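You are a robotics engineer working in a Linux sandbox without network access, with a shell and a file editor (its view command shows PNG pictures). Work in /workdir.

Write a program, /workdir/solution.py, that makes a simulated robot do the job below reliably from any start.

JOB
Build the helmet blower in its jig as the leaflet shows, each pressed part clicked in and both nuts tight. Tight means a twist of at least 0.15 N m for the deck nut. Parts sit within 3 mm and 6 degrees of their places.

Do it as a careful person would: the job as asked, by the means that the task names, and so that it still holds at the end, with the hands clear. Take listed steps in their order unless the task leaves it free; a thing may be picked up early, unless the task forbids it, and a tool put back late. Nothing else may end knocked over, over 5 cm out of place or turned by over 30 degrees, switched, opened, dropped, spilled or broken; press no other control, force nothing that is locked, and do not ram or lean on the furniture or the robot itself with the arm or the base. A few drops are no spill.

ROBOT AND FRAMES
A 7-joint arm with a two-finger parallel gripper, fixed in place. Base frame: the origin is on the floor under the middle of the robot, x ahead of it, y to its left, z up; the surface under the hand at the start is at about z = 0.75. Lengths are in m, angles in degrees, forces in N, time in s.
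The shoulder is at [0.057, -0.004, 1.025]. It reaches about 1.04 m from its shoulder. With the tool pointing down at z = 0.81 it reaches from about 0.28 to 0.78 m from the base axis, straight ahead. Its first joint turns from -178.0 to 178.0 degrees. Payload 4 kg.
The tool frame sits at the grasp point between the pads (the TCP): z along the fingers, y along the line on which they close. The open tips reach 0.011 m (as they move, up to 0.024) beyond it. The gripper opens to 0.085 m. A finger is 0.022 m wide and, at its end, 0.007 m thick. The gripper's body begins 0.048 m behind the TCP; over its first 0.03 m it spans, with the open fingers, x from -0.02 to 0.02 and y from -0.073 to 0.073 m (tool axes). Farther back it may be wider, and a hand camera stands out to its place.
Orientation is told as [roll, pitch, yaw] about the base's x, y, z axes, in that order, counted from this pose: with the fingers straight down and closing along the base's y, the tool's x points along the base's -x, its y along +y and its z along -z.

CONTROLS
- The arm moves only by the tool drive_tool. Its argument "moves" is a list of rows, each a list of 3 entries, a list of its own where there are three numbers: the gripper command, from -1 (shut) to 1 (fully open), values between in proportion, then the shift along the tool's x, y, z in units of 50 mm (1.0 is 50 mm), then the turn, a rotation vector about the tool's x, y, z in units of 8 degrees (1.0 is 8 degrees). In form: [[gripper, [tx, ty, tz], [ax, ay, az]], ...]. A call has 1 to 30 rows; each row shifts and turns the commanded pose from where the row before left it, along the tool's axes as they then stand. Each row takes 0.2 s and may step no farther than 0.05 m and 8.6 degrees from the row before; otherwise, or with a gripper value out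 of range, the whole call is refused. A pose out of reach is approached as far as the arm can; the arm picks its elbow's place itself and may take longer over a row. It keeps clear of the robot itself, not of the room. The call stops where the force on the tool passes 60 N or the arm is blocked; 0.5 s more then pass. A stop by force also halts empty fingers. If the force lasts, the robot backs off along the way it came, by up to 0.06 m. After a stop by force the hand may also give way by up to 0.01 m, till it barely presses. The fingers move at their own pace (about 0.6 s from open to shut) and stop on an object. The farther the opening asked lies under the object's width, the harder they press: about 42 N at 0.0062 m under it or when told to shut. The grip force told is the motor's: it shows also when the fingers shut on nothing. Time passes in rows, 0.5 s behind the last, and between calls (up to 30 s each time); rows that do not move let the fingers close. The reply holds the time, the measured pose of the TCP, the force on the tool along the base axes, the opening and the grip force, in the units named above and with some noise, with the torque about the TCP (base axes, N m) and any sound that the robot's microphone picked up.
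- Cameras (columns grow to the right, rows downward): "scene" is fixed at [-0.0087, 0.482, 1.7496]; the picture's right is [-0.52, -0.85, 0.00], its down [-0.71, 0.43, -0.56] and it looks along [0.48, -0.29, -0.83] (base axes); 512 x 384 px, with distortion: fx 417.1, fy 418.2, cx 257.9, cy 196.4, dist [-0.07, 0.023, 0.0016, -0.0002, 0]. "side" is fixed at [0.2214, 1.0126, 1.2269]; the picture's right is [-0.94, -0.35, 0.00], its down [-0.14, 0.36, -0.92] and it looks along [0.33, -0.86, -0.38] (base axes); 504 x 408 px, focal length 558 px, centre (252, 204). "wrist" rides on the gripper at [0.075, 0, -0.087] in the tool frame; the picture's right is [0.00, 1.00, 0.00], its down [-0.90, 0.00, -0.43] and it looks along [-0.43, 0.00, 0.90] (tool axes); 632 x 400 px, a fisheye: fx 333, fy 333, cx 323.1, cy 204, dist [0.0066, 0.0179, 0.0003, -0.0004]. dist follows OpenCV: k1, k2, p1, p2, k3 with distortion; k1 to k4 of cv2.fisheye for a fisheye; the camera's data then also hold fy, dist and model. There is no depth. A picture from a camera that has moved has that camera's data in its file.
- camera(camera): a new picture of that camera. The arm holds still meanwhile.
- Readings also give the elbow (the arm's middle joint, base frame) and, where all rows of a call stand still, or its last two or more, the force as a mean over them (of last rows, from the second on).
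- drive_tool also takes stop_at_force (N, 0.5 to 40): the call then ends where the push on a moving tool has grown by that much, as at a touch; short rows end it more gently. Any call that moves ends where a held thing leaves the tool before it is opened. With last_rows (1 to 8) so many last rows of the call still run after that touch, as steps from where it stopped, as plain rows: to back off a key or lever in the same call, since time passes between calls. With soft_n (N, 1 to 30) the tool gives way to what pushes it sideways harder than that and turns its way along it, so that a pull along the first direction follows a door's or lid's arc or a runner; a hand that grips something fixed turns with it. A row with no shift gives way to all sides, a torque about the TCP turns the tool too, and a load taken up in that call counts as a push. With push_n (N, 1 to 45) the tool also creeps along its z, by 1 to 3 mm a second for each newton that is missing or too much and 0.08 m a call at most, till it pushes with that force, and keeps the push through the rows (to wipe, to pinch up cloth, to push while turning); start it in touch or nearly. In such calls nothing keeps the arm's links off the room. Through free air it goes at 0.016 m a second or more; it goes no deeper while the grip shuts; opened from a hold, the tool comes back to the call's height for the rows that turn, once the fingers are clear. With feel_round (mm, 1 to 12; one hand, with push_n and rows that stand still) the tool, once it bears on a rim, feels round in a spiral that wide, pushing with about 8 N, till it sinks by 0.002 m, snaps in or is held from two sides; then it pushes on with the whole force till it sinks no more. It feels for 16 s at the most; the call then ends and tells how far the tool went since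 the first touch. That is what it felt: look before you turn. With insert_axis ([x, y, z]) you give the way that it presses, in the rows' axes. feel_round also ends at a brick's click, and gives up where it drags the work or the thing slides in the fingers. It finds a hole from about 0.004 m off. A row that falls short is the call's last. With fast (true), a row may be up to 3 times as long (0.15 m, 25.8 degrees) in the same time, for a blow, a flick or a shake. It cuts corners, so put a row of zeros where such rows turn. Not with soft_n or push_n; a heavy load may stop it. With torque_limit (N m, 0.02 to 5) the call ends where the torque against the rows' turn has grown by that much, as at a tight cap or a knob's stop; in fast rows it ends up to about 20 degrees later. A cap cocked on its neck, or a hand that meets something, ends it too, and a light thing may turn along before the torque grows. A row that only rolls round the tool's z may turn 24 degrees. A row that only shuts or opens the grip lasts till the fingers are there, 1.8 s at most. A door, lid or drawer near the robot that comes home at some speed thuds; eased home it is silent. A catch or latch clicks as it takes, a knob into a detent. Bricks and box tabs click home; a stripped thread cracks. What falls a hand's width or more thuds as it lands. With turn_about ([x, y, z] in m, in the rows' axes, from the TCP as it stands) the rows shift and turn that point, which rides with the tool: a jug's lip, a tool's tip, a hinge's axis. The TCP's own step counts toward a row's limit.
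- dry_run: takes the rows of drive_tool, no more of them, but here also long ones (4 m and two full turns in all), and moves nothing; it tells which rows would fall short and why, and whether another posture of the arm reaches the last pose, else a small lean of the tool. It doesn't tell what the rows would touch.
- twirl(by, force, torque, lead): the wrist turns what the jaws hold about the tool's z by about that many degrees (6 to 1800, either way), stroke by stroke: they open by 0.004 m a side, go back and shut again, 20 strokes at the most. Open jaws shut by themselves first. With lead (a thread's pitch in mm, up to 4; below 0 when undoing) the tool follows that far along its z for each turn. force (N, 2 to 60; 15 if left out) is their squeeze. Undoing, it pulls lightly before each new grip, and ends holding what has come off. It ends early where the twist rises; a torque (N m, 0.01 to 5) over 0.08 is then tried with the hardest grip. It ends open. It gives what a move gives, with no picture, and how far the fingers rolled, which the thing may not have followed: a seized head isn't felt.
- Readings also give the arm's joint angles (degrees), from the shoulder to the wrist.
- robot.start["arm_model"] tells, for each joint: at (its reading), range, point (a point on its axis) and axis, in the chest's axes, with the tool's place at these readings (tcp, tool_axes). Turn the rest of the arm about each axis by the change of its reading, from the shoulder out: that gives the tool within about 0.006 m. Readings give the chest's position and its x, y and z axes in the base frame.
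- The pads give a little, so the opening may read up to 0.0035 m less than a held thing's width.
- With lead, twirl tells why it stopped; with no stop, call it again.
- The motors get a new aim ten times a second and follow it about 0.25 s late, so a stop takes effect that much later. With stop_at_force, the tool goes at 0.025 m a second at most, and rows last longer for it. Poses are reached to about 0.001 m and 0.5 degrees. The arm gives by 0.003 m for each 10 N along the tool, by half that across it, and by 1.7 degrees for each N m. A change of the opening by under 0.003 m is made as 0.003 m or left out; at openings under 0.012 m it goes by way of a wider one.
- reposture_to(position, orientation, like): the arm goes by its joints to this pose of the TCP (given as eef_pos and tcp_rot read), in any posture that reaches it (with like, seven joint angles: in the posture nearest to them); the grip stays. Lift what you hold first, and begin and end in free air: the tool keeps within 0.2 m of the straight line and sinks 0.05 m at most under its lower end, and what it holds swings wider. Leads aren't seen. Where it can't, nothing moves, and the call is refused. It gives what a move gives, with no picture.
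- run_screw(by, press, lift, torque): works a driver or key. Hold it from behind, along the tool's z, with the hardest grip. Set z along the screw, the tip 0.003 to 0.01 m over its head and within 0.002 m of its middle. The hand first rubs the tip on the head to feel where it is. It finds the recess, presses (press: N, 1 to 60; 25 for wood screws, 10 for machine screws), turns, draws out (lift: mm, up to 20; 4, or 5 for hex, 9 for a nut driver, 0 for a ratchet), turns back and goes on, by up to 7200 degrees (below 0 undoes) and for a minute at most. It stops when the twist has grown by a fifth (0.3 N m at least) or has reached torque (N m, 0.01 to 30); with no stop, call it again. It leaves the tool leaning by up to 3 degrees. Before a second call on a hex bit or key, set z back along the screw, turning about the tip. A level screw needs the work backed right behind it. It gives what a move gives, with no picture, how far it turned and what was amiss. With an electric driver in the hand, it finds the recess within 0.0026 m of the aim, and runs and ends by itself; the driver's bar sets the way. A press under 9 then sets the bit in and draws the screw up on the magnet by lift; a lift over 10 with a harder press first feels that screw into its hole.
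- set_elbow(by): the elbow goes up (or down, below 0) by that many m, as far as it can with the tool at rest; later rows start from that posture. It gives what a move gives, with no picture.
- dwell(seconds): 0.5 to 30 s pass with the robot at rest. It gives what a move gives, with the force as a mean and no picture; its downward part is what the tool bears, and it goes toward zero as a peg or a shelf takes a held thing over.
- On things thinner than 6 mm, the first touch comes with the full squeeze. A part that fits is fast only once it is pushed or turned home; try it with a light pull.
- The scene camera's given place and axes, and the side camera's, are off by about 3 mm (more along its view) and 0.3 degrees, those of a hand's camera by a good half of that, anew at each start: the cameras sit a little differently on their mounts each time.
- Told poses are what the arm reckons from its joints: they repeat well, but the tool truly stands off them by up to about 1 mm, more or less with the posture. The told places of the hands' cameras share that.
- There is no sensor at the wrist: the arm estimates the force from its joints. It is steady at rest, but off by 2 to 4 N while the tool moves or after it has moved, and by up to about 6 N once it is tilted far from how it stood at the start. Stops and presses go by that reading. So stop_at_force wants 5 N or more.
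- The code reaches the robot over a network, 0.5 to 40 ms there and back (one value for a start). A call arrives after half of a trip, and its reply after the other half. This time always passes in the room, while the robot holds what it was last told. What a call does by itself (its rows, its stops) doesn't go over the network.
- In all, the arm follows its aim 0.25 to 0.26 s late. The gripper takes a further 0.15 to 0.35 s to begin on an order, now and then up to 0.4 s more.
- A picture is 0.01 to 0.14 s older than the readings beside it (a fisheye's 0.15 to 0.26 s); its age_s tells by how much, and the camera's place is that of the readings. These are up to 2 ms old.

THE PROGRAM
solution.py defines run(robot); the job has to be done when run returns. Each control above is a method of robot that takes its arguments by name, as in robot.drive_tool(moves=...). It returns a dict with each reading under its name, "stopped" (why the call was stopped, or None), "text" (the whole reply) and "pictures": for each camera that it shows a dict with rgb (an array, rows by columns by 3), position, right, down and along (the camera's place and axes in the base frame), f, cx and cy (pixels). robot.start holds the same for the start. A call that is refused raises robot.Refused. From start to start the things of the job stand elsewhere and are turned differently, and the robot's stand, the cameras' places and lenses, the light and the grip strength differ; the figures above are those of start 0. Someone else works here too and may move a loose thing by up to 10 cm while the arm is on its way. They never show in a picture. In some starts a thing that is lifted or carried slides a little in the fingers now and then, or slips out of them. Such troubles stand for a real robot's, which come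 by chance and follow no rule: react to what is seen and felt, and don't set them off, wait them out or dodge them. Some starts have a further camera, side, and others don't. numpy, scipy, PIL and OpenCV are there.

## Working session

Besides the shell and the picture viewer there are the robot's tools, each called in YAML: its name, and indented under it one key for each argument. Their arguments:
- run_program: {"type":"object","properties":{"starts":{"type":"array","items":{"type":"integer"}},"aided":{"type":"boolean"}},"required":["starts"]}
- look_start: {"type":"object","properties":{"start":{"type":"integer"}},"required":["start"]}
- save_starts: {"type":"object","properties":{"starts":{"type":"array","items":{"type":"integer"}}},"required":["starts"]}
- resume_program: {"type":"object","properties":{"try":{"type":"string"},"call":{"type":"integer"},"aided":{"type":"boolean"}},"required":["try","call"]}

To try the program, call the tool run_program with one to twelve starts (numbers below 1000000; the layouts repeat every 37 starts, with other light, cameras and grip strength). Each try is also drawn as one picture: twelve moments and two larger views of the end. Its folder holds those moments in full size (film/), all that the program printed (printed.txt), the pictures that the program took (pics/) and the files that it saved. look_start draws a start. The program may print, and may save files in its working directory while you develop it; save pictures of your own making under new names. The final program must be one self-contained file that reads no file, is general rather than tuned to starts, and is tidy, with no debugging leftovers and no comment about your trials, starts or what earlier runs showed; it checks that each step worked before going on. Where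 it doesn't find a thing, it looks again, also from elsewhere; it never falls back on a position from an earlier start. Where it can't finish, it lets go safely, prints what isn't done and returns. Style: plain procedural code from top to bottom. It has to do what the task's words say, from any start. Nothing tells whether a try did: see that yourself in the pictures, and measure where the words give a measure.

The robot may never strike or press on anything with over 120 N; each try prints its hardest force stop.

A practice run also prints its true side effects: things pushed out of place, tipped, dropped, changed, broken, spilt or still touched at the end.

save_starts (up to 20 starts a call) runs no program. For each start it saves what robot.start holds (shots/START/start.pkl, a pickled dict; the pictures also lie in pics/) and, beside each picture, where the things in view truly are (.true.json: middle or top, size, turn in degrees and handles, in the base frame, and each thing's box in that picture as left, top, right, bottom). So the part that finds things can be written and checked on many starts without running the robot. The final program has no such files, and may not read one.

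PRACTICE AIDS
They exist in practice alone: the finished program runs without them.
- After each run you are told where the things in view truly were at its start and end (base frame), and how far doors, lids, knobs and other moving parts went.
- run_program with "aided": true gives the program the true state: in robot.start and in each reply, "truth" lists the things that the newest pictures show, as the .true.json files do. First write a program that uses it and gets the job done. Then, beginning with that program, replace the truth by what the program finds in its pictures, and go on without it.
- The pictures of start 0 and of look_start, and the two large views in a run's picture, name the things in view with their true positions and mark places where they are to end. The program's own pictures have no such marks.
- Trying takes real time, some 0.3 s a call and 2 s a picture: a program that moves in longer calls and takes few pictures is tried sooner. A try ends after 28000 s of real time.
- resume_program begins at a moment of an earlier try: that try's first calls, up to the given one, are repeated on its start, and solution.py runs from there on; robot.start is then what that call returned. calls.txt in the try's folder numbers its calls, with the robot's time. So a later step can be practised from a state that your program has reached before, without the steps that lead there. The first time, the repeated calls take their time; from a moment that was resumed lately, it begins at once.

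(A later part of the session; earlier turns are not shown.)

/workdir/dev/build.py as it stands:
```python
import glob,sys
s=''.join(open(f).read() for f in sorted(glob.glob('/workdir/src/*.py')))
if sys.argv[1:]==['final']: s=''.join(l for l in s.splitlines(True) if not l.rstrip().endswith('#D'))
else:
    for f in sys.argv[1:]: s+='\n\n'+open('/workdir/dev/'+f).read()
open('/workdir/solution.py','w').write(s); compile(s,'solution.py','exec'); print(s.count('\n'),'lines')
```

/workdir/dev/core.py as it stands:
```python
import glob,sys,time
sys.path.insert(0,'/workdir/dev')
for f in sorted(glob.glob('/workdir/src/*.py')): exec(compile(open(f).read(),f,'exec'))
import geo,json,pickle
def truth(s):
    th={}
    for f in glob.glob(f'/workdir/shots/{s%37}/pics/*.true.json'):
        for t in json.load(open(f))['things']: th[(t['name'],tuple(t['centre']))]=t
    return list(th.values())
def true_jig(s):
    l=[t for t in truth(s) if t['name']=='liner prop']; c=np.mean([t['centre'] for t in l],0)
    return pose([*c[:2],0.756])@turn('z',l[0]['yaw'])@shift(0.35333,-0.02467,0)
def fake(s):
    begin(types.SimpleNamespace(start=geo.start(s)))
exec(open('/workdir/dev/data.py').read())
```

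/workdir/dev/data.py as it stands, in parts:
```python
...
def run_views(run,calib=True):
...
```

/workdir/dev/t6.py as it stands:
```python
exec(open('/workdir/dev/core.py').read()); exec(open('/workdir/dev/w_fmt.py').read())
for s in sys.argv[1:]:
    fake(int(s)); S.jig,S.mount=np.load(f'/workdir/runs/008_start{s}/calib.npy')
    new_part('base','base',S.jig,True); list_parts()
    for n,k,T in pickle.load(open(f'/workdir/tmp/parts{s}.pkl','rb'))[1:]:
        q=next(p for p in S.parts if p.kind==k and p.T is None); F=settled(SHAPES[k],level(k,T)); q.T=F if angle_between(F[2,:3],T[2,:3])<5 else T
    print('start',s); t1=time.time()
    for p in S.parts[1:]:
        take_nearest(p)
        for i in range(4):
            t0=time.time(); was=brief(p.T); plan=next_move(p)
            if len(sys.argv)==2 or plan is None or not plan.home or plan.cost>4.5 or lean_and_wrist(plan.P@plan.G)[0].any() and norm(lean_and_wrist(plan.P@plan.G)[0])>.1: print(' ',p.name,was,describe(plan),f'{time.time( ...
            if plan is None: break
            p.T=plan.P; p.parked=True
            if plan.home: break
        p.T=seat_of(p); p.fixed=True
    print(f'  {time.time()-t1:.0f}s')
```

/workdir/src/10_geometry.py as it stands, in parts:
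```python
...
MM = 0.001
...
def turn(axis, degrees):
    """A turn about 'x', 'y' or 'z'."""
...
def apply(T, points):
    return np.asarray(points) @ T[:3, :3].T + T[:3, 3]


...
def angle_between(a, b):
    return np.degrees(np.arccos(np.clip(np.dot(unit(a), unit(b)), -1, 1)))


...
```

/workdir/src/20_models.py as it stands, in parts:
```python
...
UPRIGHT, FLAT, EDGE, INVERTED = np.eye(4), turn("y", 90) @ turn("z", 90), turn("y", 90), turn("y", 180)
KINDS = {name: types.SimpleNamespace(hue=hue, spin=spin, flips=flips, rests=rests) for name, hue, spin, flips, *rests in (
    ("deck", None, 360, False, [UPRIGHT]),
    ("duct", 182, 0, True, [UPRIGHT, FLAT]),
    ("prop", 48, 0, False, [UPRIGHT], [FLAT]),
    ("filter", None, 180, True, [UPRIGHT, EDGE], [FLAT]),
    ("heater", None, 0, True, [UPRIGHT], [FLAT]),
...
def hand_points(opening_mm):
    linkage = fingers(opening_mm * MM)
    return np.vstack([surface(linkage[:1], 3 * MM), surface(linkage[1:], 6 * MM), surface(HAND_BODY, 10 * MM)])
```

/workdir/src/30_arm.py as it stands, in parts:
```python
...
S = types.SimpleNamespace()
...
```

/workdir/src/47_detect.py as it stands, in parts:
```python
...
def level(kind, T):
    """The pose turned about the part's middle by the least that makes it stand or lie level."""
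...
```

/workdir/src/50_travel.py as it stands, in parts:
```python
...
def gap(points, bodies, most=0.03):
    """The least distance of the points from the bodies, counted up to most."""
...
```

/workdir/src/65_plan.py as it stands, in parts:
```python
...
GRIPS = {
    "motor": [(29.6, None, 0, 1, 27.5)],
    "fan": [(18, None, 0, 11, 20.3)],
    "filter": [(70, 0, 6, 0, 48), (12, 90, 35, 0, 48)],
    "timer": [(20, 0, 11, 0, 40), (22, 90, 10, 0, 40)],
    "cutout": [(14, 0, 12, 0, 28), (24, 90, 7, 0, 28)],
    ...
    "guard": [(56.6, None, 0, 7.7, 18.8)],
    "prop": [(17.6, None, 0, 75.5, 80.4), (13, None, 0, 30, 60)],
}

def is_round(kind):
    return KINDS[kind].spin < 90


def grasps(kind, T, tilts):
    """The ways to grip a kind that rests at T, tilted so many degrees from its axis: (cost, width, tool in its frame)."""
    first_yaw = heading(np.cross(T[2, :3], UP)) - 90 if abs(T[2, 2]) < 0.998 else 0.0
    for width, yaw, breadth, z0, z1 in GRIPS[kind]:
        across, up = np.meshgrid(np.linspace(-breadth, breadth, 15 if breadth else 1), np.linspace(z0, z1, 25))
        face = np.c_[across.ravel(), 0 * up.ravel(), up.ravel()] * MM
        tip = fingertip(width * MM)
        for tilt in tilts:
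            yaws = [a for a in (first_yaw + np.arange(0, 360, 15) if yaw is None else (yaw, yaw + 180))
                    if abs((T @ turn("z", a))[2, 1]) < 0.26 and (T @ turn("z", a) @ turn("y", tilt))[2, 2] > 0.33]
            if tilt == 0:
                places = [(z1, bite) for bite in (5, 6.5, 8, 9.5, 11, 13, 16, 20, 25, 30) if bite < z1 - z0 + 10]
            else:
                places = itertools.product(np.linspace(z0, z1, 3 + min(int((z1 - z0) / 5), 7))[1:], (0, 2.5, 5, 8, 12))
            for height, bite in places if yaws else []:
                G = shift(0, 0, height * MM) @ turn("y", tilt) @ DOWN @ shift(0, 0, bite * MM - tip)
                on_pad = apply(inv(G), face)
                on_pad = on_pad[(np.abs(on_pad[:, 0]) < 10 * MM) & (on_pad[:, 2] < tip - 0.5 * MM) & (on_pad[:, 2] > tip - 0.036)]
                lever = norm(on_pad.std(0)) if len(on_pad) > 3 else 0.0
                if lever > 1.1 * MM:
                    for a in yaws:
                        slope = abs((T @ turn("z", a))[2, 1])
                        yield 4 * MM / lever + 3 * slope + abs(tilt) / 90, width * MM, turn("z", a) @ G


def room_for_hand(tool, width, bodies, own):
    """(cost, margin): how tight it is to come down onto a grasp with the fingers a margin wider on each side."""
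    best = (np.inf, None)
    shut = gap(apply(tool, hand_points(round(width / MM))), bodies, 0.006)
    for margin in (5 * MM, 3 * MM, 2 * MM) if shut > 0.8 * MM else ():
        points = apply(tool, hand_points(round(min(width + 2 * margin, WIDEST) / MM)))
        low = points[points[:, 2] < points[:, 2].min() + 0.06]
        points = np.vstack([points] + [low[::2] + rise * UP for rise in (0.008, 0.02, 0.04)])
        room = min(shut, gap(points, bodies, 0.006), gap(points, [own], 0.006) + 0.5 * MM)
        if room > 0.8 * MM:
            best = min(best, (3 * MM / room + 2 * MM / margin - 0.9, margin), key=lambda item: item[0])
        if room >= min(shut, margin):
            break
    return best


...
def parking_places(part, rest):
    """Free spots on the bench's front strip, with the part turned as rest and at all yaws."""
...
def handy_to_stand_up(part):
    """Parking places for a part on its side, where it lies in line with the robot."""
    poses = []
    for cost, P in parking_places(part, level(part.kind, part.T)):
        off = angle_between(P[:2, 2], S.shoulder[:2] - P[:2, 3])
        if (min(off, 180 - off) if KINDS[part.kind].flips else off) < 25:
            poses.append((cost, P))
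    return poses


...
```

```bash
cd /workdir && python3 - <<'E'
def sub(f,a,b):
    s=open(f).read(); assert s.count(a)==1,(f,a,s.count(a)); open(f,'w').write(s.replace(a,b))
f='src/65_plan.py'
sub(f,''', (13, None, 0, 30, 60)],
}''','''],
}
GRIPS_WHEN_LYING = {"timer": [(5.8, None, 0, 42, 68)], "prop": [(13, None, 0, 20, 62)]}''')
sub(f,'''    for width, yaw, breadth, z0, z1 in GRIPS[kind]:''','''    for width, yaw, breadth, z0, z1 in GRIPS[kind] + (GRIPS_WHEN_LYING.get(kind, []) if abs(T[2, 2]) < 0.7 else []):''')
sub(f,'[2, 1]) < 0.26 and','[2, 1]) < 0.55 and')
sub(f,'''                        yield 4 * MM / lever + 3 * slope + abs(tilt) / 90, width * MM, turn("z", a) @ G''','''                        yield 4 * MM / lever + 3 * slope + abs(tilt) / 90 + 2 * (width < 10), width * MM, turn("z", a) @ G''')
sub(f,'''    shut = gap(apply(tool, hand_points(round(width / MM))), bodies, 0.006)
    for margin in (5 * MM, 3 * MM, 2 * MM) if shut > 0.8 * MM else ():
''','''    points = apply(tool, hand_points(round(width / MM)))
    shut = gap(points, bodies, 0.006)
    if shut < 0.8 * MM or gap(points, [own], 0.001) < -1.2 * MM:
        return best
    for margin in (5 * MM, 3 * MM, 2 * MM):
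''')
sub(f,'''    for cost, P in parking_places(part, level(part.kind, part.T)):
        off = angle_between(P[:2, 2], S.shoulder[:2] - P[:2, 3])
        if (min(off, 180 - off) if KINDS[part.kind].flips else off) < 25:
            poses.append((cost, P))
''','''    for rest in (FLAT, FLAT @ turn("z", 180)) if is_round(part.kind) else (level(part.kind, part.T),):
        for cost, P in parking_places(part, rest):
            off = angle_between(P[:2, 2], S.shoulder[:2] - P[:2, 3])
            if (min(off, 180 - off) if KINDS[part.kind].flips else off) < 25:
                poses.append((cost, P))
''')
E
(OMP_NUM_THREADS=1 python3 dev/t6.py 4 10 22 > tmp/o1.txt 2>&1 & OMP_NUM_THREADS=1 python3 dev/t6.py 30 1 29 > tmp/o2.txt 2>&1; wait); cat tmp/o1.txt tmp/o2.txt | cut -c1-170
```

```text
start 4
  motor (65.6,142.2,8.5 yaw165.0 tilt90.0) park c3.6 w30 tipz17.6 m5/5 lean28/62 wrist86/-44 to(240.0,-170.0,-6.0 yaw90.1 tilt0.0) 2.9s
  timer (360.0,-93.9,7.1 yaw178.3 tilt90.0) park c3.2 w22 tipz13.3 m5/5 lean24/15 wrist-45/5 to(387.0,-148.7,3.8 yaw-141.7 tilt90.0) 8.3s
  timer (387.0,-148.7,3.8 yaw-141.7 tilt90.0) park c2.5 w22 tipz17.8 m5/5 lean35/55 wrist5/-71 to(360.0,-170.0,-6.0 yaw-129.9 tilt0.0) 1.5s
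  cutout (280.8,-30.0,6.8 yaw136.8 tilt90.0) park c3.5 w24 tipz20.0 m5/5 lean21/69 wrist-93/28 to(360.0,-170.0,-6.0 yaw150.1 tilt0.0) 2.3s
  timer wheel (421.8,81.4,0.0 yaw0.0 tilt0.0) HOME c3.8 w23 tipz5.3 m5/5 lean11/11 wrist-2/15 2.7s
  28s
start 10
  left filter (69.0,94.9,0.0 yaw108.0 tilt90.0) park c3.4 w70 tipz37.3 m5/5 lean15/15 wrist32/-6 to(163.9,-187.8,0.0 yaw48.0 tilt90.0) 3.1s
  left filter (163.9,-187.8,0.0 yaw48.0 tilt90.0) park c3.3 w70 tipz26.7 m5/5 lean21/69 wrist-6/-40 to(180.0,-170.0,-6.0 yaw15.1 tilt0.0) 2.0s
  timer (416.3,-58.2,9.8 yaw-105.8 tilt90.0) park c2.6 w22 tipz26.7 m5/5 lean42/48 wrist32/59 to(240.0,-230.0,-6.0 yaw15.1 tilt0.0) 1.6s
  cutout (291.3,-10.4,6.8 yaw13.4 tilt90.0) None 1.9s
  right nut (-216.3,-94.0,-6.0 yaw0.0 tilt0.0) HOME c3.5 w22 tipz6.5 m5/5 lean11/11 wrist-11/-44 6.4s
  heater ring (220.9,66.7,0.0 yaw0.0 tilt0.0) HOME c1.9 w42 tipz22.1 m5/5 lean11/11 wrist-47/-3 5.9s
  duct (279.6,8.4,28.4 yaw87.9 tilt90.0) park c2.4 w57 tipz34.6 m5/5 lean42/48 wrist30/-68 to(180.0,-170.0,-6.0 yaw-104.9 tilt0.0) 1.3s
  guard (367.8,18.8,0.0 yaw40.0 tilt0.0) HOME c3.8 w57 tipz14.2 m5/5 lean22/22 wrist4/-3 3.9s
  34s
start 22
  motor (-16.9,124.7,8.5 yaw25.2 tilt90.0) park c3.1 w30 tipz12.4 m5/5 lean0/0 wrist112/3 to(-314.7,-155.3,8.5 yaw-45.0 tilt90.0) 3.6s
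  motor (-314.7,-155.3,8.5 yaw-45.0 tilt90.0) park c2.8 w30 tipz17.1 m5/5 lean35/55 wrist3/71 to(-300.0,-170.0,-6.0 yaw115.0 tilt0.0) 1.8s
  timer (332.6,-91.5,9.8 yaw53.5 tilt90.0) park c2.5 w22 tipz22.2 m5/5 lean21/69 wrist-2/24 to(420.0,-170.0,-6.0 yaw155.0 tilt0.0) 0.9s
  cutout (300.1,-40.5,6.8 yaw146.6 tilt90.0) park c3.6 w24 tipz16.0 m5/5 lean21/69 wrist-94/24 to(420.0,-170.0,-6.0 yaw155.0 tilt0.0) 2.8s
  prop 4 (-389.7,57.8,0.0 yaw0.0 tilt0.0) HOME c2.9 w18 tipz66.2 m5/5 lean11/11 wrist-5/4 0.3s
  21s
start 30
  motor (-77.0,121.1,8.5 yaw-6.2 tilt90.0) park c3.4 w30 tipz14.5 m5/5 lean42/48 wrist81/59 to(-300.0,-170.0,-6.0 yaw95.1 tilt0.0) 1.8s
  timer (338.3,74.8,9.8 yaw-0.3 tilt90.0) park c7.0 w6 tipz56.9 m5/5 lean15/15 wrist122/7 to(317.3,-140.3,3.8 yaw-120.3 tilt90.0) 2.1s
  timer (317.3,-140.3,3.8 yaw-120.3 tilt90.0) park c2.5 w22 tipz26.7 m5/5 lean35/55 wrist8/71 to(300.0,-170.0,-6.0 yaw35.1 tilt0.0) 1.8s
  cutout (273.0,-70.7,6.8 yaw70.1 tilt90.0) park c1.9 w24 tipz16.0 m5/5 lean0/0 wrist10/-2 to(291.1,-180.6,0.8 yaw50.1 tilt90.0) 4.0s
  cutout (291.1,-180.6,0.8 yaw50.1 tilt90.0) park c2.9 w24 tipz16.0 m5/5 lean21/69 wrist-2/-28 to(300.0,-170.0,-6.0 yaw115.1 tilt0.0) 1.5s
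  left nut (-450.1,30.1,-2.7 yaw-3.4 tilt16.0) park c4.8 w22 tipz6.7 m5/5 lean11/22 wrist26/16 to(-360.0,-170.0,-6.0 yaw-8.2 tilt0.0) 2.9s
  timer wheel (452.9,-53.6,-6.0 yaw-0.0 tilt0.0) HOME c4.9 w23 tipz5.3 m5/5 lean11/11 wrist-48/5 9.9s
  prop 3 (-335.0,57.4,0.0 yaw0.0 tilt0.0) HOME c2.9 w18 tipz66.2 m5/5 lean11/11 wrist4/-6 0.3s
  prop 4 (-389.8,57.3,0.0 yaw0.0 tilt0.0) HOME c2.9 w18 tipz66.2 m5/5 lean11/11 wrist-0/-5 0.3s
  36s
start 1
  motor (94.8,95.4,8.5 yaw117.7 tilt90.0) park c3.8 w30 tipz12.4 m5/5 lean0/0 wrist-147/8 to(371.9,-153.0,8.5 yaw-125.1 tilt90.0) 2.2s
  motor (371.9,-153.0,8.5 yaw-125.1 tilt90.0) park c2.9 w30 tipz17.1 m5/5 lean35/55 wrist8/-76 to(420.0,-170.0,-6.0 yaw-125.1 tilt0.0) 2.4s
  timer (469.3,-49.0,4.9 yaw132.8 tilt83.2) park c3.8 w22 tipz17.8 m5/5 lean16/69 wrist85/24 to(420.0,-170.0,-6.0 yaw154.9 tilt0.0) 2.3s
  right nut (-445.8,-90.1,-3.7 yaw-5.0 tilt16.7) park c3.0 w22 tipz4.0 m5/5 lean17/0 wrist-66/-12 to(-360.0,-170.0,-6.0 yaw48.9 tilt0.0) 6.3s
  left nut (-438.4,62.8,0.0 yaw-0.1 tilt0.0) HOME c3.4 w22 tipz6.0 m5/5 lean11/11 wrist37/52 2.2s
  prop 4 (-390.1,58.2,0.0 yaw0.0 tilt0.0) HOME c2.9 w18 tipz66.2 m5/5 lean11/11 wrist-5/4 0.3s
  25s
start 29
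  motor (-52.4,113.6,8.5 yaw13.3 tilt90.0) park c3.0 w30 tipz8.6 m5/5 lean0/0 wrist110/1 to(192.0,-153.1,8.5 yaw-125.3 tilt90.0) 2.4s
  motor (192.0,-153.1,8.5 yaw-125.3 tilt90.0) park c2.4 w30 tipz14.5 m5/5 lean42/48 wrist1/-67 to(180.0,-170.0,-6.0 yaw-105.3 tilt0.0) 1.7s
  left filter (269.6,29.4,0.0 yaw0.9 tilt0.0) HOME c1.1 w70 tipz21.3 m5/5 lean11/11 wrist-56/-85 1.7s
  timer (337.0,-37.4,9.8 yaw-95.6 tilt90.0) park c3.0 w22 tipz17.8 m5/5 lean42/48 wrist36/59 to(240.0,-230.0,-6.0 yaw14.7 tilt0.0) 2.2s
  cutout (228.4,-55.1,6.8 yaw83.4 tilt90.0) park c2.0 w24 tipz12.0 m5/5 lean0/0 wrist27/10 to(186.2,-157.6,0.8 yaw-116.6 tilt90.0) 2.8s
  cutout (186.2,-157.6,0.8 yaw-116.6 tilt90.0) park c2.9 w24 tipz16.0 m5/5 lean21/69 wrist10/33 to(180.0,-170.0,-6.0 yaw174.7 tilt0.0) 1.5s
  duct (308.9,-13.2,28.5 yaw66.0 tilt90.0) park c2.4 w57 tipz34.6 m5/5 lean42/48 wrist13/-68 to(180.0,-170.0,-6.0 yaw-105.3 tilt0.0) 1.3s
  guard (451.6,-10.1,-1.8 yaw20.2 tilt8.0) park c2.9 w57 tipz12.1 m5/5 lean25/33 wrist-30/-4 to(240.0,-170.0,-6.0 yaw49.8 tilt0.0) 1.3s
  26s
```

```bash
cd /workdir && python3 dev/build.py w_fmt.py w_log.py; cat dev/t4.py | head -20; /usr/bin/time -v python3 dev/t4.py 0 2>&1 | egrep "Maximum res|Elapsed|Error|error"; free -m; cat /sys/fs/cgroup/memory.max; nproc; df -h /workdir | tail -1; du -sh runs
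```

```text
1745 lines
exec(open('/workdir/dev/core.py').read())
NAMES={'deck':'blower deck','duct':'air duct','prop':'liner prop','filter':'air filter','heater':'heater ring','guard':'nozzle guard','fan':'fan','timer':'timer','cutout':'thermal cutout','wheel':'timer wheel','motor':'fan motor','nut':'deck nut'}
def err(kind,T):
    c=apply(T,SHAPES[kind]['middle']); l=[t for t in TR if t['name']==NAMES[kind]]
    t=min(l,key=lambda t:norm(c-t['centre'])); return norm(c-t['centre'])*1e3,t
def debug(kind,g,f):
    out=[]
    for (a,_),(b,T) in zip(g,f):
        e,t=err(kind,T); tl=angle_between(T[:3,2],UP)
        ok=e<8 or (kind=='prop' and b>0.4)
        if ok: good.setdefault(kind,[]).append((a,b))
        else: bad.setdefault(kind,[]).append((a,b))
        if verbose: out.append(f"{a:.2f}/{b:.2f}"+(f"[e{e:.1f} t{tl:.0f}/{t['tilt']}]" if e<8 else f"({','.join(str(int(x)) for x in apply(inv(S.jig)@T,SHAPES[kind]['middle'])[:2]*1e3)})"))
    if verbose: print(' ',kind,*out,f'{time.time()-t0:.1f}s')
good={};bad={}
verbose=len(sys.argv)<4
for s in sys.argv[1:]:
    V=run_views(f'008_start{s}')[:12]; TR=truth(int(s)); t0=time.time()
    new_part('base','base',S.jig,True)
    for k in KINDS:
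               total        used        free      shared  buff/cache   available
Mem:            3984         288        3646          13         270        3695
Swap:              0           0           0
2
/dev/vda        252G  1.9G   80G   3% /
303M	runscat: /sys/fs/cgroup/memory.max: No such file or directory
```

```bash
cd /workdir && cat > tmp/mem.py <<'E'
import resource,sys
sys.argv=['t4.py','0']
exec(open('/workdir/dev/t4.py').read().replace("V=run_views(f'008_start{s}')[:12];","V=run_views(f'008_start{s}')[:12]; print(resource.getrusage(0).ru_maxrss/1e3);"))
print(resource.getrusage(0).ru_maxrss/1e3)
E
python3 tmp/mem.py | egrep "^[0-9.]+$"
```

```text
166.2
253.756
```

run_program:
  starts: [38,41,47,67,39,40,42,43,45,46,49,50]
  aided: true

```text
start 38: the program ran to its end; ended at 635 s after 378 calls; force stops 0; side effects: none; picture: runs/011_start38/film.png
truly, at the start (base frame, m): air filter middle [0.387, -0.479, 0.78], turned -135.0 degrees; air filter middle [0.355, -0.511, 0.78], turned -135.0 degrees; blower deck middle [0.535, -0.172, 0.785], turned 42.0 degrees; heater ring middle [0.313, -0.553, 0.771], turned -135.0 degrees; fan motor middle [0.475, -0.495, 0.765], turned -106.0 degrees; fan middle [0.288, -0.467, 0.767], turned 48.0 degrees; thermal cutout middle [0.221, -0.525, 0.77], turned -135.0 degrees; timer middle [0.122, -0.654, 0.765], turned 89.0 degrees; deck nut middle [0.703, 0.025, 0.759], turned -121.0 degrees; deck nut middle [0.808, -0.089, 0.762], turned 142.0 degrees; air duct middle [0.256, -0.61, 0.801], turned -135.0 degrees; nozzle guard middle [0.194, -0.699, 0.774], turned 20.0 degrees; timer wheel middle [0.158, -0.578, 0.763], turned -147.0 degrees; liner prop middle [0.697,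 -0.124, 0.798], turned -135.0 degrees; liner prop middle [0.732, -0.159, 0.798], turned -135.0 degrees; liner prop middle [0.735, -0.085, 0.798], turned -135.0 degrees
truly, at the end (base frame, m): air filter middle [0.404, -0.406, 0.784], turned -135.0 degrees; air filter middle [0.504, -0.306, 0.784], turned 45.0 degrees; blower deck middle [0.455, -0.355, 0.803], turned -134.0 degrees; heater ring middle [0.313, -0.553, 0.771], turned -135.0 degrees; fan motor middle [0.454, -0.356, 0.781], turned 35.0 degrees; fan middle [0.454, -0.355, 0.803], turned 64.0 degrees; thermal cutout middle [0.444, -0.303, 0.774], turned -135.0 degrees; timer middle [0.402, -0.346, 0.794], turned 45.0 degrees; deck nut middle [0.417, -0.393, 0.83], turned -157.0 degrees; deck nut middle [0.808, -0.089, 0.762], turned 142.0 degrees; air duct middle [0.256, -0.61, 0.801], turned -135.0 degrees; nozzle guard middle [0.194, -0.699, 0.774], turned 20.0 degrees; timer wheel middle [0.158, -0.578, 0.763], turned -147.0 degrees; liner prop middle [0.697, -0.124, 0.798], turned -135.0 degrees; liner prop middle [0.732, -0.159, 0.798], turned -135.0 degrees; liner prop middle [0.735, -0.085, 0.798], turned -135.0 degrees
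the arm did not get where it was sent
the hand can not turn round the right nut
the arm did not get where it was sent
the arm did not get where it was sent
the arm did not get where it was sent
the arm did not get where it was sent
the arm did not get where it was sent
the arm did not get where it was sent
the arm did not get where it was sent
the arm did not get where it was sent
the arm did not get where it was sent
the arm did not get where it was sent
Not done: the right nut could not be fitted

start 41: the program ran to its end; ended at 869 s after 504 calls; force stops 0; side effects: none; picture: runs/011_start41/film.png
truly, at the start (base frame, m): air filter middle [0.53, -0.193, 0.78], turned 91.0 degrees; air filter middle [0.562, -0.26, 0.78], turned -90.0 degrees; blower deck middle [0.444, 0.139, 0.785], turned -16.0 degrees; heater ring middle [0.562, -0.32, 0.771], turned -90.0 degrees; fan motor middle [0.669, -0.125, 0.765], turned 164.0 degrees; fan middle [0.48, -0.296, 0.767], turned -90.0 degrees; thermal cutout middle [0.501, -0.351, 0.763], turned -43.0 degrees; timer middle [0.429, -0.406, 0.763], turned 178.0 degrees; deck nut middle [0.477, 0.313, 0.762], turned -148.0 degrees; deck nut middle [0.573, 0.353, 0.762], turned -163.0 degrees; air duct middle [0.562, -0.4, 0.801], turned -90.0 degrees; nozzle guard middle [0.533, -0.494, 0.774], turned -94.0 degrees; timer wheel middle [0.603, -0.502, 0.763], turned -5.0 degrees; liner prop middle [0.53, 0.255, 0.798], turned -90.0 degrees; liner prop middle [0.58, 0.255, 0.798], turned -90.0 degrees; liner prop middle [0.53, 0.31, 0.798], turned -90.0 degrees
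truly, at the end (base frame, m): air filter middle [0.508, -0.157, 0.798], turned 83.0 degrees; air filter middle [0.525, -0.016, 0.789], turned -97.0 degrees; blower deck middle [0.517, -0.084, 0.813], turned -97.0 degrees; heater ring middle [0.482, -0.282, 0.771], turned -93.0 degrees; fan motor middle [0.516, -0.086, 0.791], turned -70.0 degrees; fan middle [0.518, -0.086, 0.812], turned -82.0 degrees; thermal cutout middle [0.475, -0.052, 0.786], turned 83.0 degrees; timer middle [0.47, -0.11, 0.811], turned -97.0 degrees; deck nut middle [0.513, -0.136, 0.837], turned 100.0 degrees; deck nut middle [0.573, 0.353, 0.762], turned -163.0 degrees; air duct middle [0.562, -0.4, 0.801], turned -90.0 degrees; nozzle guard middle [0.533, -0.494, 0.774], turned -94.0 degrees; timer wheel middle [0.603, -0.502, 0.763], turned -5.0 degrees; liner prop middle [0.53, 0.255, 0.798], turned -90.0 degrees; liner prop middle [0.58, 0.255, 0.798], turned -90.0 degrees; liner prop middle [0.53, 0.31, 0.798], turned -90.0 degrees
the right filter does not go in
the right nut does not sit right
the arm did not get where it was sent
Not done: the right nut can not be found

start 47: the program ran to its end; ended at 700 s after 424 calls; force stops 0; side effects: none; picture: runs/011_start47/film.png
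truly, at the start (base frame, m): air filter middle [0.423, -0.623, 0.756], turned -27.0 degrees; air filter middle [0.284, -0.652, 0.78], turned -135.0 degrees; blower deck middle [0.534, -0.346, 0.785], turned -135.0 degrees; heater ring middle [0.274, -0.699, 0.771], turned 50.0 degrees; fan motor middle [0.253, -0.564, 0.777], turned -135.0 degrees; fan middle [0.201, -0.619, 0.767], turned -135.0 degrees; thermal cutout middle [0.162, -0.706, 0.763], turned -31.0 degrees; timer middle [0.03, -0.719, 0.766], turned -150.0 degrees; deck nut middle [0.47, -0.277, 0.756], turned -164.0 degrees; deck nut middle [0.6, -0.211, 0.762], turned 104.0 degrees; air duct middle [0.221, -0.733, 0.784], turned 40.0 degrees; nozzle guard middle [0.136, -0.769, 0.774], turned -50.0 degrees; timer wheel middle [0.115, -0.698, 0.763], turned -54.0 degrees; liner prop middle [0.626, -0.265, 0.798], turned -135.0 degrees; liner prop middle [0.661, -0.3, 0.798], turned -135.0 degrees; liner prop middle [0.665, -0.226, 0.798], turned -135.0 degrees
truly, at the end (base frame, m): air filter middle [0.433, -0.447, 0.784], turned -135.0 degrees; air filter middle [0.332, -0.546, 0.784], turned -135.0 degrees; blower deck middle [0.383, -0.496, 0.803], turned -135.0 degrees; heater ring middle [0.274, -0.699, 0.771], turned 50.0 degrees; fan motor middle [0.383, -0.497, 0.781], turned -135.0 degrees; fan middle [0.383, -0.497, 0.802], turned -119.0 degrees; thermal cutout middle [0.373, -0.444, 0.774], turned 45.0 degrees; timer middle [0.331, -0.486, 0.794], turned -135.0 degrees; deck nut middle [0.346, -0.533, 0.83], turned 141.0 degrees; deck nut middle [0.6, -0.211, 0.762], turned 104.0 degrees; air duct middle [0.138, -0.504, 0.795], turned -135.0 degrees; nozzle guard middle [0.136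, -0.769, 0.774], turned -50.0 degrees; timer wheel middle [0.115, -0.698, 0.763], turned -54.0 degrees; liner prop middle [0.626, -0.265, 0.798], turned -135.0 degrees; liner prop middle [0.661, -0.3, 0.798], turned -135.0 degrees; liner prop middle [0.665, -0.226, 0.798], turned -135.0 degrees
the arm did not get where it was sent
the hand can not turn round the right nut
the arm did not get where it was sent
the arm did not get where it was sent
the arm did not get where it was sent
the arm did not get where it was sent
the arm did not get where it was sent
the arm did not get where it was sent
the arm did not get where it was sent
the arm did not get where it was sent
the arm did not get where it was sent
the arm did not get where it was sent
the arm did not get where it was sent
Not done: the right nut could not be fitted

start 67: the program ran to its end; ended at 790 s after 476 calls; force stops 0; side effects: none; picture: runs/011_start67/film.png
truly, at the start (base frame, m): air filter middle [0.387, -0.549, 0.78], turned -135.0 degrees; air filter middle [0.355, -0.581, 0.78], turned -135.0 degrees; blower deck middle [0.569, -0.271, 0.785], turned -41.0 degrees; heater ring middle [0.313, -0.624, 0.771], turned -135.0 degrees; fan motor middle [0.578, -0.47, 0.765], turned -52.0 degrees; fan middle [0.272, -0.548, 0.767], turned -135.0 degrees; thermal cutout middle [0.216, -0.581, 0.763], turned 25.0 degrees; timer middle [0.242, -0.742, 0.766], turned -46.0 degrees; deck nut middle [0.795, -0.128, 0.759], turned 36.0 degrees; deck nut middle [0.708, -0.061, 0.762], turned -99.0 degrees; air duct middle [0.256, -0.68, 0.801], turned -135.0 degrees; nozzle guard middle [0.173, -0.703, 0.774], turned -132.0 degrees; timer wheel middle [0.095,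 -0.708, 0.757], turned 166.0 degrees; liner prop middle [0.697, -0.194, 0.798], turned -135.0 degrees; liner prop middle [0.732, -0.23, 0.798], turned -135.0 degrees; liner prop middle [0.735, -0.156, 0.798], turned -135.0 degrees
truly, at the end (base frame, m): air filter middle [0.404, -0.477, 0.784], turned -135.0 degrees; air filter middle [0.504, -0.376, 0.784], turned 45.0 degrees; blower deck middle [0.569, -0.271, 0.785], turned -41.0 degrees; heater ring middle [0.313, -0.624, 0.771], turned -135.0 degrees; fan motor middle [0.454, -0.426, 0.781], turned -89.0 degrees; fan middle [0.454, -0.427, 0.803], turned -104.0 degrees; thermal cutout middle [0.44, -0.371, 0.775], turned 45.0 degrees; timer middle [0.402, -0.417, 0.794], turned -135.0 degrees; deck nut middle [0.796, -0.127, 0.756], turned 35.0 degrees; deck nut middle [0.708, -0.062, 0.762], turned -99.0 degrees; air duct middle [0.256, -0.68, 0.801], turned -135.0 degrees; nozzle guard middle [0.173, -0.703, 0.774], turned -132.0 degrees; timer wheel middle [0.095, -0.708, 0.757], turned 166.0 degrees; liner prop middle [0.697, -0.195, 0.798], turned -135.0 degrees; liner prop middle [0.732, -0.23, 0.798], turned -135.0 degrees; liner prop middle [0.735, -0.156, 0.798], turned -135.0 degrees
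the arm did not get where it was sent
the left filter does not go in
the fingers did not close on the timer as they should
the cutout does not sit right
the cutout does not sit right
Not done: the cutout can not be found

start 39: the program ran to its end; ended at 213 s after 133 calls; force stops 0; side effects: none; picture: runs/011_start39/film.png
truly, at the start (base frame, m): air filter middle [0.351, -0.585, 0.78], turned -135.0 degrees; air filter middle [0.32, -0.617, 0.78], turned -135.0 degrees; blower deck middle [0.535, -0.276, 0.785], turned -12.0 degrees; heater ring middle [0.277, -0.659, 0.771], turned -135.0 degrees; fan motor middle [0.288, -0.528, 0.777], turned -135.0 degrees; fan middle [0.217, -0.601, 0.767], turned 106.0 degrees; thermal cutout middle [0.478, -0.537, 0.76], turned 18.0 degrees; timer middle [0.105, -0.644, 0.766], turned -115.0 degrees; deck nut middle [0.636, -0.143, 0.762], turned -78.0 degrees; deck nut middle [0.76, -0.161, 0.756], turned 46.0 degrees; air duct middle [0.221, -0.716, 0.801], turned -135.0 degrees; nozzle guard middle [0.14, -0.813, 0.773], turned 40.0 degrees; timer wheel middle [0.086, -0.745, 0.763], turned -7.0 degrees; liner prop middle [0.661, -0.23, 0.798], turned -135.0 degrees; liner prop middle [0.697, -0.265, 0.798], turned -135.0 degrees; liner prop middle [0.7, -0.191, 0.798], turned -135.0 degrees
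truly, at the end (base frame, m): air filter middle [0.351, -0.585, 0.78], turned -135.0 degrees; air filter middle [0.32, -0.617, 0.78], turned -135.0 degrees; blower deck middle [0.535, -0.276, 0.785], turned -12.0 degrees; heater ring middle [0.277, -0.659, 0.771], turned -135.0 degrees; fan motor middle [0.419, -0.462, 0.781], turned -151.0 degrees; fan middle [0.217, -0.601, 0.767], turned 106.0 degrees; thermal cutout middle [0.478, -0.538, 0.76], turned 18.0 degrees; timer middle [0.105, -0.645, 0.766], turned -115.0 degrees; deck nut middle [0.636, -0.143, 0.762], turned -78.0 degrees; deck nut middle [0.76, -0.161, 0.756], turned 46.0 degrees; air duct middle [0.221, -0.716, 0.801], turned -135.0 degrees; nozzle guard middle [0.14, -0.813, 0.773], turned 40.0 degrees; timer wheel middle [0.086, -0.745, 0.763], turned -8.0 degrees; liner prop middle [0.661, -0.23, 0.798], turned -135.0 degrees; liner prop middle [0.697, -0.265, 0.798], turned -135.0 degrees; liner prop middle [0.7, -0.191, 0.798], turned -135.0 degrees
the arm did not get where it was sent
the arm did not get where it was sent
the arm did not get where it was sent
the arm did not get where it was sent
the arm did not get where it was sent
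the arm did not get where it was sent
the arm did not get where it was sent
the arm did not get where it was sent
the arm did not get where it was sent
the arm did not get where it was sent
the arm did not get where it was sent
the arm did not get where it was sent
Not done: the fan could not be fitted

start 40: the program ran to its end; ended at 779 s after 423 calls; force stops 0; side effects: none; picture: runs/011_start40/film.png
truly, at the start (base frame, m): air filter middle [0.387, -0.479, 0.78], turned -135.0 degrees; air filter middle [0.355, -0.511, 0.78], turned -135.0 degrees; blower deck middle [0.541, -0.153, 0.785], turned -116.0 degrees; heater ring middle [0.313, -0.553, 0.771], turned -135.0 degrees; fan motor middle [0.323, -0.422, 0.777], turned -135.0 degrees; fan middle [0.272, -0.478, 0.767], turned -135.0 degrees; thermal cutout middle [0.198, -0.529, 0.763], turned 47.0 degrees; timer middle [0.166, -0.512, 0.763], turned 106.0 degrees; deck nut middle [0.768, -0.04, 0.76], turned 149.0 degrees; deck nut middle [0.812, -0.075, 0.756], turned -141.0 degrees; air duct middle [0.256, -0.61, 0.801], turned -135.0 degrees; nozzle guard middle [0.176, -0.707, 0.773], turned -33.0 degrees; timer wheel middle [0.108, -0.625, 0.763], turned -166.0 degrees; liner prop middle [0.697, -0.124, 0.798], turned -135.0 degrees; liner prop middle [0.732, -0.159, 0.798], turned -135.0 degrees; liner prop middle [0.735, -0.085, 0.798], turned -135.0 degrees
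truly, at the end (base frame, m): air filter middle [0.403, -0.404, 0.784], turned -136.0 degrees; air filter middle [0.504, -0.305, 0.784], turned 44.0 degrees; blower deck middle [0.454, -0.354, 0.803], turned -136.0 degrees; heater ring middle [0.313, -0.553, 0.771], turned -135.0 degrees; fan motor middle [0.454, -0.355, 0.781], turned -91.0 degrees; fan middle [0.454, -0.355, 0.802], turned -121.0 degrees; thermal cutout middle [0.445, -0.302, 0.774], turned 45.0 degrees; timer middle [0.402, -0.344, 0.794], turned -135.0 degrees; deck nut middle [0.417, -0.391, 0.824], turned 4.0 degrees; deck nut middle [0.812, -0.075, 0.756], turned -141.0 degrees; air duct middle [0.256, -0.61, 0.801], turned -135.0 degrees; nozzle guard middle [0.176, -0.707, 0.773], turned -33.0 degrees; timer wheel middle [0.108, -0.625, 0.763], turned -166.0 degrees; liner prop middle [0.697, -0.124, 0.798], turned -135.0 degrees; liner prop middle [0.732, -0.159, 0.798], turned -135.0 degrees; liner prop middle [0.505, -0.063, 0.792], turned -175.0 degrees
Not done: the left nut can not be gripped where it is

start 42: the program ran to its end; ended at 701 s after 407 calls; force stops 0; side effects: none; picture: runs/011_start42/film.png
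truly, at the start (base frame, m): air filter middle [0.281, -0.585, 0.78], turned -135.0 degrees; air filter middle [0.249, -0.617, 0.78], turned -135.0 degrees; blower deck middle [0.459, -0.279, 0.785], turned -26.0 degrees; heater ring middle [0.207, -0.659, 0.771], turned -135.0 degrees; fan motor middle [0.217, -0.528, 0.777], turned -135.0 degrees; fan middle [0.166, -0.584, 0.767], turned -135.0 degrees; thermal cutout middle [0.112, -0.605, 0.763], turned 18.0 degrees; timer middle [0.019, -0.68, 0.766], turned 122.0 degrees; deck nut middle [0.564, -0.194, 0.762], turned 170.0 degrees; deck nut middle [0.712, -0.19, 0.759], turned 62.0 degrees; air duct middle [0.15, -0.716, 0.801], turned -135.0 degrees; nozzle guard middle [0.054, -0.774, 0.774], turned 58.0 degrees; timer wheel middle [0.04, -0.636, 0.757], turned 40.0 degrees; liner prop middle [0.59, -0.23, 0.798], turned -135.0 degrees; liner prop middle [0.626, -0.265, 0.798], turned -135.0 degrees; liner prop middle [0.629, -0.191, 0.798], turned -135.0 degrees
truly, at the end (base frame, m): air filter middle [0.283, -0.524, 0.797], turned -136.0 degrees; air filter middle [0.385, -0.426, 0.79], turned -136.0 degrees; blower deck middle [0.336, -0.474, 0.813], turned -136.0 degrees; heater ring middle [0.207, -0.659, 0.771], turned -135.0 degrees; fan motor middle [0.334, -0.475, 0.791], turned -135.0 degrees; fan middle [0.335, -0.476, 0.811], turned -121.0 degrees; thermal cutout middle [0.325, -0.422, 0.785], turned -136.0 degrees; timer middle [0.283, -0.464, 0.808], turned -137.0 degrees; deck nut middle [0.3, -0.511, 0.836], turned 96.0 degrees; deck nut middle [0.712, -0.19, 0.759], turned 63.0 degrees; air duct middle [0.15, -0.716, 0.801], turned -135.0 degrees; nozzle guard middle [0.054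, -0.774, 0.774], turned 58.0 degrees; timer wheel middle [0.04, -0.636, 0.757], turned 40.0 degrees; liner prop middle [0.591, -0.23, 0.798], turned -135.0 degrees; liner prop middle [0.626, -0.265, 0.798], turned -135.0 degrees; liner prop middle [0.629, -0.191, 0.798], turned -135.0 degrees
the right nut does not sit right
the arm did not get where it was sent
Not done: the right nut can not be found

start 43: the program ran to its end; ended at 576 s after 344 calls; force stops 0; side effects: none; picture: runs/011_start43/film.png
truly, at the start (base frame, m): air filter middle [0.678, -0.245, 0.78], turned -95.0 degrees; air filter middle [0.662, -0.31, 0.78], turned -90.0 degrees; blower deck middle [0.564, 0.105, 0.785], turned 173.0 degrees; heater ring middle [0.645, -0.383, 0.771], turned 164.0 degrees; fan motor middle [0.58, -0.287, 0.771], turned -81.0 degrees; fan middle [0.58, -0.346, 0.767], turned -90.0 degrees; thermal cutout middle [0.566, -0.44, 0.763], turned 128.0 degrees; timer middle [0.538, -0.479, 0.766], turned 125.0 degrees; deck nut middle [0.549, -0.011, 0.762], turned 125.0 degrees; deck nut middle [0.672, 0.304, 0.762], turned 130.0 degrees; air duct middle [0.662, -0.45, 0.801], turned -90.0 degrees; nozzle guard middle [0.653, -0.559, 0.774], turned 127.0 degrees; timer wheel middle [0.531, -0.567, 0.76], turned 22.0 degrees; liner prop middle [0.63, 0.205, 0.798], turned -90.0 degrees; liner prop middle [0.68, 0.205, 0.798], turned -90.0 degrees; liner prop middle [0.63, 0.26, 0.798], turned -90.0 degrees
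truly, at the end (base frame, m): air filter middle [0.621, -0.201, 0.784], turned -90.0 degrees; air filter middle [0.621, -0.058, 0.784], turned -90.0 degrees; blower deck middle [0.621, -0.129, 0.803], turned -90.0 degrees; heater ring middle [0.645, -0.383, 0.771], turned 164.0 degrees; fan motor middle [0.621, -0.129, 0.781], turned -179.0 degrees; fan middle [0.622, -0.13, 0.803], turned -73.0 degrees; thermal cutout middle [0.577, -0.099, 0.774], turned -90.0 degrees; timer middle [0.577, -0.159, 0.794], turned 90.0 degrees; deck nut middle [0.621, -0.181, 0.83], turned 99.0 degrees; deck nut middle [0.672, 0.304, 0.762], turned 130.0 degrees; air duct middle [0.662, -0.45, 0.801], turned -90.0 degrees; nozzle guard middle [0.653, -0.559, 0.774], turned 127.0 degrees; timer wheel middle [0.531, -0.567, 0.76], turned 23.0 degrees; liner prop middle [0.63, 0.205, 0.798], turned -90.0 degrees; liner prop middle [0.68, 0.205, 0.798], turned -90.0 degrees; liner prop middle [0.63, 0.26, 0.798], turned -90.0 degrees
the hand can not turn round the right nut
the arm did not get where it was sent
the arm did not get where it was sent
the arm did not get where it was sent
the arm did not get where it was sent
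the arm did not get where it was sent
the arm did not get where it was sent
the arm did not get where it was sent
the arm did not get where it was sent
the arm did not get where it was sent
the arm did not get where it was sent
the arm did not get where it was sent
Not done: the right nut could not be fitted

start 45: the program ran to its end; ended at 420 s after 252 calls; force stops 0; side effects: none; picture: runs/011_start45/film.png
truly, at the start (base frame, m): air filter middle [0.422, -0.514, 0.78], turned -135.0 degrees; air filter middle [0.39, -0.546, 0.78], turned -135.0 degrees; blower deck middle [0.64, -0.24, 0.785], turned -135.0 degrees; heater ring middle [0.348, -0.588, 0.771], turned -135.0 degrees; fan motor middle [0.359, -0.457, 0.777], turned -135.0 degrees; fan middle [0.307, -0.513, 0.767], turned -135.0 degrees; thermal cutout middle [0.256, -0.56, 0.77], turned -135.0 degrees; timer middle [0.179, -0.417, 0.76], turned 6.0 degrees; deck nut middle [0.691, -0.118, 0.762], turned -135.0 degrees; deck nut middle [0.622, -0.124, 0.756], turned 43.0 degrees; air duct middle [0.291, -0.645, 0.801], turned -135.0 degrees; nozzle guard middle [0.231, -0.705, 0.774], turned -135.0 degrees; timer wheel middle [0.182, -0.668, 0.763], turned -32.0 degrees; liner prop middle [0.732, -0.159, 0.798], turned -135.0 degrees; liner prop middle [0.767, -0.194, 0.798], turned -135.0 degrees; liner prop middle [0.771, -0.12, 0.798], turned -135.0 degrees
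truly, at the end (base frame, m): air filter middle [0.439, -0.44, 0.784], turned -135.0 degrees; air filter middle [0.539, -0.34, 0.784], turned 45.0 degrees; blower deck middle [0.64, -0.24, 0.785], turned -135.0 degrees; heater ring middle [0.348, -0.588, 0.771], turned -135.0 degrees; fan motor middle [0.489, -0.39, 0.781], turned -135.0 degrees; fan middle [0.489, -0.39, 0.803], turned -123.0 degrees; thermal cutout middle [0.256, -0.56, 0.77], turned -135.0 degrees; timer middle [0.438, -0.382, 0.795], turned 45.0 degrees; deck nut middle [0.691, -0.118, 0.762], turned -135.0 degrees; deck nut middle [0.622, -0.124, 0.756], turned 43.0 degrees; air duct middle [0.291, -0.645, 0.801], turned -135.0 degrees; nozzle guard middle [0.231, -0.705, 0.774], turned -135.0 degrees; timer wheel middle [0.182, -0.668, 0.763], turned -32.0 degrees; liner prop middle [0.732, -0.159, 0.798], turned -135.0 degrees; liner prop middle [0.767, -0.194, 0.798], turned -135.0 degrees; liner prop middle [0.771, -0.12, 0.798], turned -135.0 degrees
the arm did not get where it was sent
the arm did not get where it was sent
the arm did not get where it was sent
the arm did not get where it was sent
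the arm did not get where it was sent
the arm did not get where it was sent
the arm did not get where it was sent
the arm did not get where it was sent
the arm did not get where it was sent
the arm did not get where it was sent
the arm did not get where it was sent
the arm did not get where it was sent
Not done: the cutout could not be fitted

start 46: the program ran to its end; ended at 465 s after 288 calls; force stops 0; side effects: blower filter1 is still touched; picture: runs/011_start46/film.png
truly, at the start (base frame, m): air filter middle [0.316, -0.549, 0.78], turned -135.0 degrees; air filter middle [0.284, -0.581, 0.78], turned -135.0 degrees; blower deck middle [0.534, -0.275, 0.785], turned -135.0 degrees; heater ring middle [0.25, -0.637, 0.771], turned 126.0 degrees; fan motor middle [0.253, -0.493, 0.777], turned -135.0 degrees; fan middle [0.201, -0.548, 0.767], turned -135.0 degrees; thermal cutout middle [0.15, -0.595, 0.77], turned -135.0 degrees; timer middle [0.126, -0.57, 0.767], turned -1.0 degrees; deck nut middle [0.426, -0.162, 0.756], turned 99.0 degrees; deck nut middle [0.641, -0.081, 0.762], turned 63.0 degrees; air duct middle [0.185, -0.68, 0.801], turned -135.0 degrees; nozzle guard middle [0.096, -0.734, 0.774], turned -35.0 degrees; timer wheel middle [0.069, -0.641, 0.763], turned 130.0 degrees; liner prop middle [0.626, -0.194, 0.798], turned -135.0 degrees; liner prop middle [0.661, -0.23, 0.798], turned -135.0 degrees; liner prop middle [0.665, -0.155, 0.798], turned -135.0 degrees
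truly, at the end (base frame, m): air filter middle [0.334, -0.477, 0.784], turned -135.0 degrees; air filter middle [0.789, -0.092, 1.001], turned -1.0 degrees; blower deck middle [0.534, -0.275, 0.785], turned -135.0 degrees; heater ring middle [0.25, -0.637, 0.771], turned 126.0 degrees; fan motor middle [0.383, -0.426, 0.781], turned -134.0 degrees; fan middle [0.383, -0.427, 0.802], turned -104.0 degrees; thermal cutout middle [0.115, -0.623, 0.763], turned -121.0 degrees; timer middle [0.125, -0.556, 0.764], turned -12.0 degrees; deck nut middle [0.426, -0.162, 0.756], turned 99.0 degrees; deck nut middle [0.641, -0.081, 0.762], turned 63.0 degrees; air duct middle [0.185, -0.68, 0.801], turned -135.0 degrees; nozzle guard middle [0.096, -0.734, 0.774], turned -35.0 degrees; timer wheel middle [0.069, -0.641, 0.763], turned 130.0 degrees; liner prop middle [0.626, -0.194, 0.798], turned -135.0 degrees; liner prop middle [0.661, -0.23, 0.798], turned -135.0 degrees; liner prop middle [0.665, -0.155, 0.798], turned -135.0 degrees
the left filter does not go in
the arm did not get where it was sent
the arm did not get where it was sent
the arm did not get where it was sent
Not done: the timer can not be found

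start 49: the program ran to its end; ended at 632 s after 377 calls; force stops 0; side effects: none; picture: runs/011_start49/film.png
truly, at the start (base frame, m): air filter middle [0.352, -0.585, 0.78], turned -135.0 degrees; air filter middle [0.32, -0.617, 0.78], turned -135.0 degrees; blower deck middle [0.549, -0.314, 0.785], turned 58.0 degrees; heater ring middle [0.277, -0.659, 0.771], turned -135.0 degrees; fan motor middle [0.274, -0.516, 0.771], turned -42.0 degrees; fan middle [0.237, -0.584, 0.767], turned -135.0 degrees; thermal cutout middle [0.185, -0.631, 0.77], turned -135.0 degrees; timer middle [0.147, -0.67, 0.79], turned -135.0 degrees; deck nut middle [0.635, -0.202, 0.762], turned 118.0 degrees; deck nut middle [0.696, -0.124, 0.762], turned 19.0 degrees; air duct middle [0.221, -0.716, 0.801], turned -135.0 degrees; nozzle guard middle [0.128, -0.812, 0.772], turned 35.0 degrees; timer wheel middle [0.165, -0.749, 0.763], turned -4.0 degrees; liner prop middle [0.661, -0.23, 0.798], turned -135.0 degrees; liner prop middle [0.697, -0.265, 0.798], turned -135.0 degrees; liner prop middle [0.7, -0.191, 0.798], turned -135.0 degrees
truly, at the end (base frame, m): air filter middle [0.369, -0.511, 0.784], turned -135.0 degrees; air filter middle [0.469, -0.41, 0.784], turned -135.0 degrees; blower deck middle [0.419, -0.46, 0.803], turned -135.0 degrees; heater ring middle [0.277, -0.659, 0.771], turned -135.0 degrees; fan motor middle [0.419, -0.461, 0.781], turned 75.0 degrees; fan middle [0.419, -0.461, 0.803], turned -104.0 degrees; thermal cutout middle [0.409, -0.408, 0.774], turned -135.0 degrees; timer middle [0.366, -0.451, 0.794], turned -135.0 degrees; deck nut middle [0.382, -0.497, 0.826], turned 64.0 degrees; deck nut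 middle [0.455, -0.424, 0.83], turned -38.0 degrees; air duct middle [0.221, -0.716, 0.801], turned -135.0 degrees; nozzle guard middle [0.128, -0.812, 0.772], turned 35.0 degrees; timer wheel middle [0.165, -0.749, 0.763], turned -4.0 degrees; liner prop middle [0.661, -0.23, 0.798], turned -135.0 degrees; liner prop middle [0.697, -0.265, 0.798], turned -135.0 degrees; liner prop middle [0.7, -0.191, 0.798], turned -135.0 degrees
the hand can not turn round the left nut
the arm did not get where it was sent
the arm did not get where it was sent
the arm did not get where it was sent
the arm did not get where it was sent
the arm did not get where it was sent
the arm did not get where it was sent
the arm did not get where it was sent
the arm did not get where it was sent
the arm did not get where it was sent
the arm did not get where it was sent
the arm did not get where it was sent
Not done: the left nut could not be fitted

start 50: the program ran to its end; ended at 1166 s after 633 calls; force stops 0; side effects: blower base tipped; blower base was pushed out of place; picture: runs/011_start50/film.png
truly, at the start (base frame, m): air filter middle [0.316, -0.549, 0.78], turned -135.0 degrees; air filter middle [0.284, -0.581, 0.78], turned -135.0 degrees; blower deck middle [0.472, -0.225, 0.785], turned 7.0 degrees; heater ring middle [0.242, -0.624, 0.771], turned -135.0 degrees; fan motor middle [0.253, -0.493, 0.777], turned -135.0 degrees; fan middle [0.201, -0.548, 0.767], turned -135.0 degrees; thermal cutout middle [0.16, -0.574, 0.763], turned -50.0 degrees; timer middle [0.071, -0.605, 0.763], turned 128.0 degrees; deck nut middle [0.574, -0.099, 0.756], turned -55.0 degrees; deck nut middle [0.647, -0.077, 0.762], turned 126.0 degrees; air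 duct middle [0.185, -0.68, 0.801], turned -135.0 degrees; nozzle guard middle [0.088, -0.76, 0.773], turned -129.0 degrees; timer wheel middle [0.097, -0.671, 0.763], turned 6.0 degrees; liner prop middle [0.626, -0.194, 0.798], turned -135.0 degrees; liner prop middle [0.661, -0.23, 0.798], turned -135.0 degrees; liner prop middle [0.665, -0.155, 0.798], turned -135.0 degrees
truly, at the end (base frame, m): air filter middle [0.222, -0.468, 0.817], turned -52.0 degrees; air filter middle [0.126, -0.363, 0.811], turned -52.0 degrees; blower deck middle [0.162, -0.427, 0.815], turned -48.0 degrees; heater ring middle [0.242, -0.624, 0.771], turned -135.0 degrees; fan motor middle [0.179, -0.413, 0.816], turned -48.0 degrees; fan middle [0.164, -0.427, 0.816], turned -48.0 degrees; thermal cutout middle [0.159, -0.391, 0.766], turned 125.0 degrees; timer middle [0.191, -0.445, 0.773], turned -48.0 degrees; deck nut middle [0.182, -0.48, 0.818], turned -48.0 degrees; deck nut middle [0.112, -0.404, 0.814], turned 132.0 degrees; air duct middle [0.185, -0.68, 0.801], turned -135.0 degrees; nozzle guard middle [0.088, -0.761, 0.773], turned -129.0 degrees; timer wheel middle [0.097, -0.671, 0.763], turned 6.0 degrees; liner prop middle [0.626, -0.194, 0.798], turned -135.0 degrees; liner prop middle [0.661, -0.23, 0.798], turned -135.0 degrees; liner prop middle [0.665, -0.155, 0.798], turned -135.0 degrees
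the arm did not get where it was sent
the left nut does not sit right
the arm did not get where it was sent
the fingers did not close on the left nut as they should
the fingers did not close on the left nut as they should
the fingers met something on the way down to the left nut
the fingers did not close on the left nut as they should
the fingers did not close on the left nut as they should
the fingers did not close on the left nut as they should
the fingers did not close on the left nut as they should
the fingers met something on the way down to the left nut
the fingers met something on the way down to the left nut
Not done: the left nut could not be fitted
```

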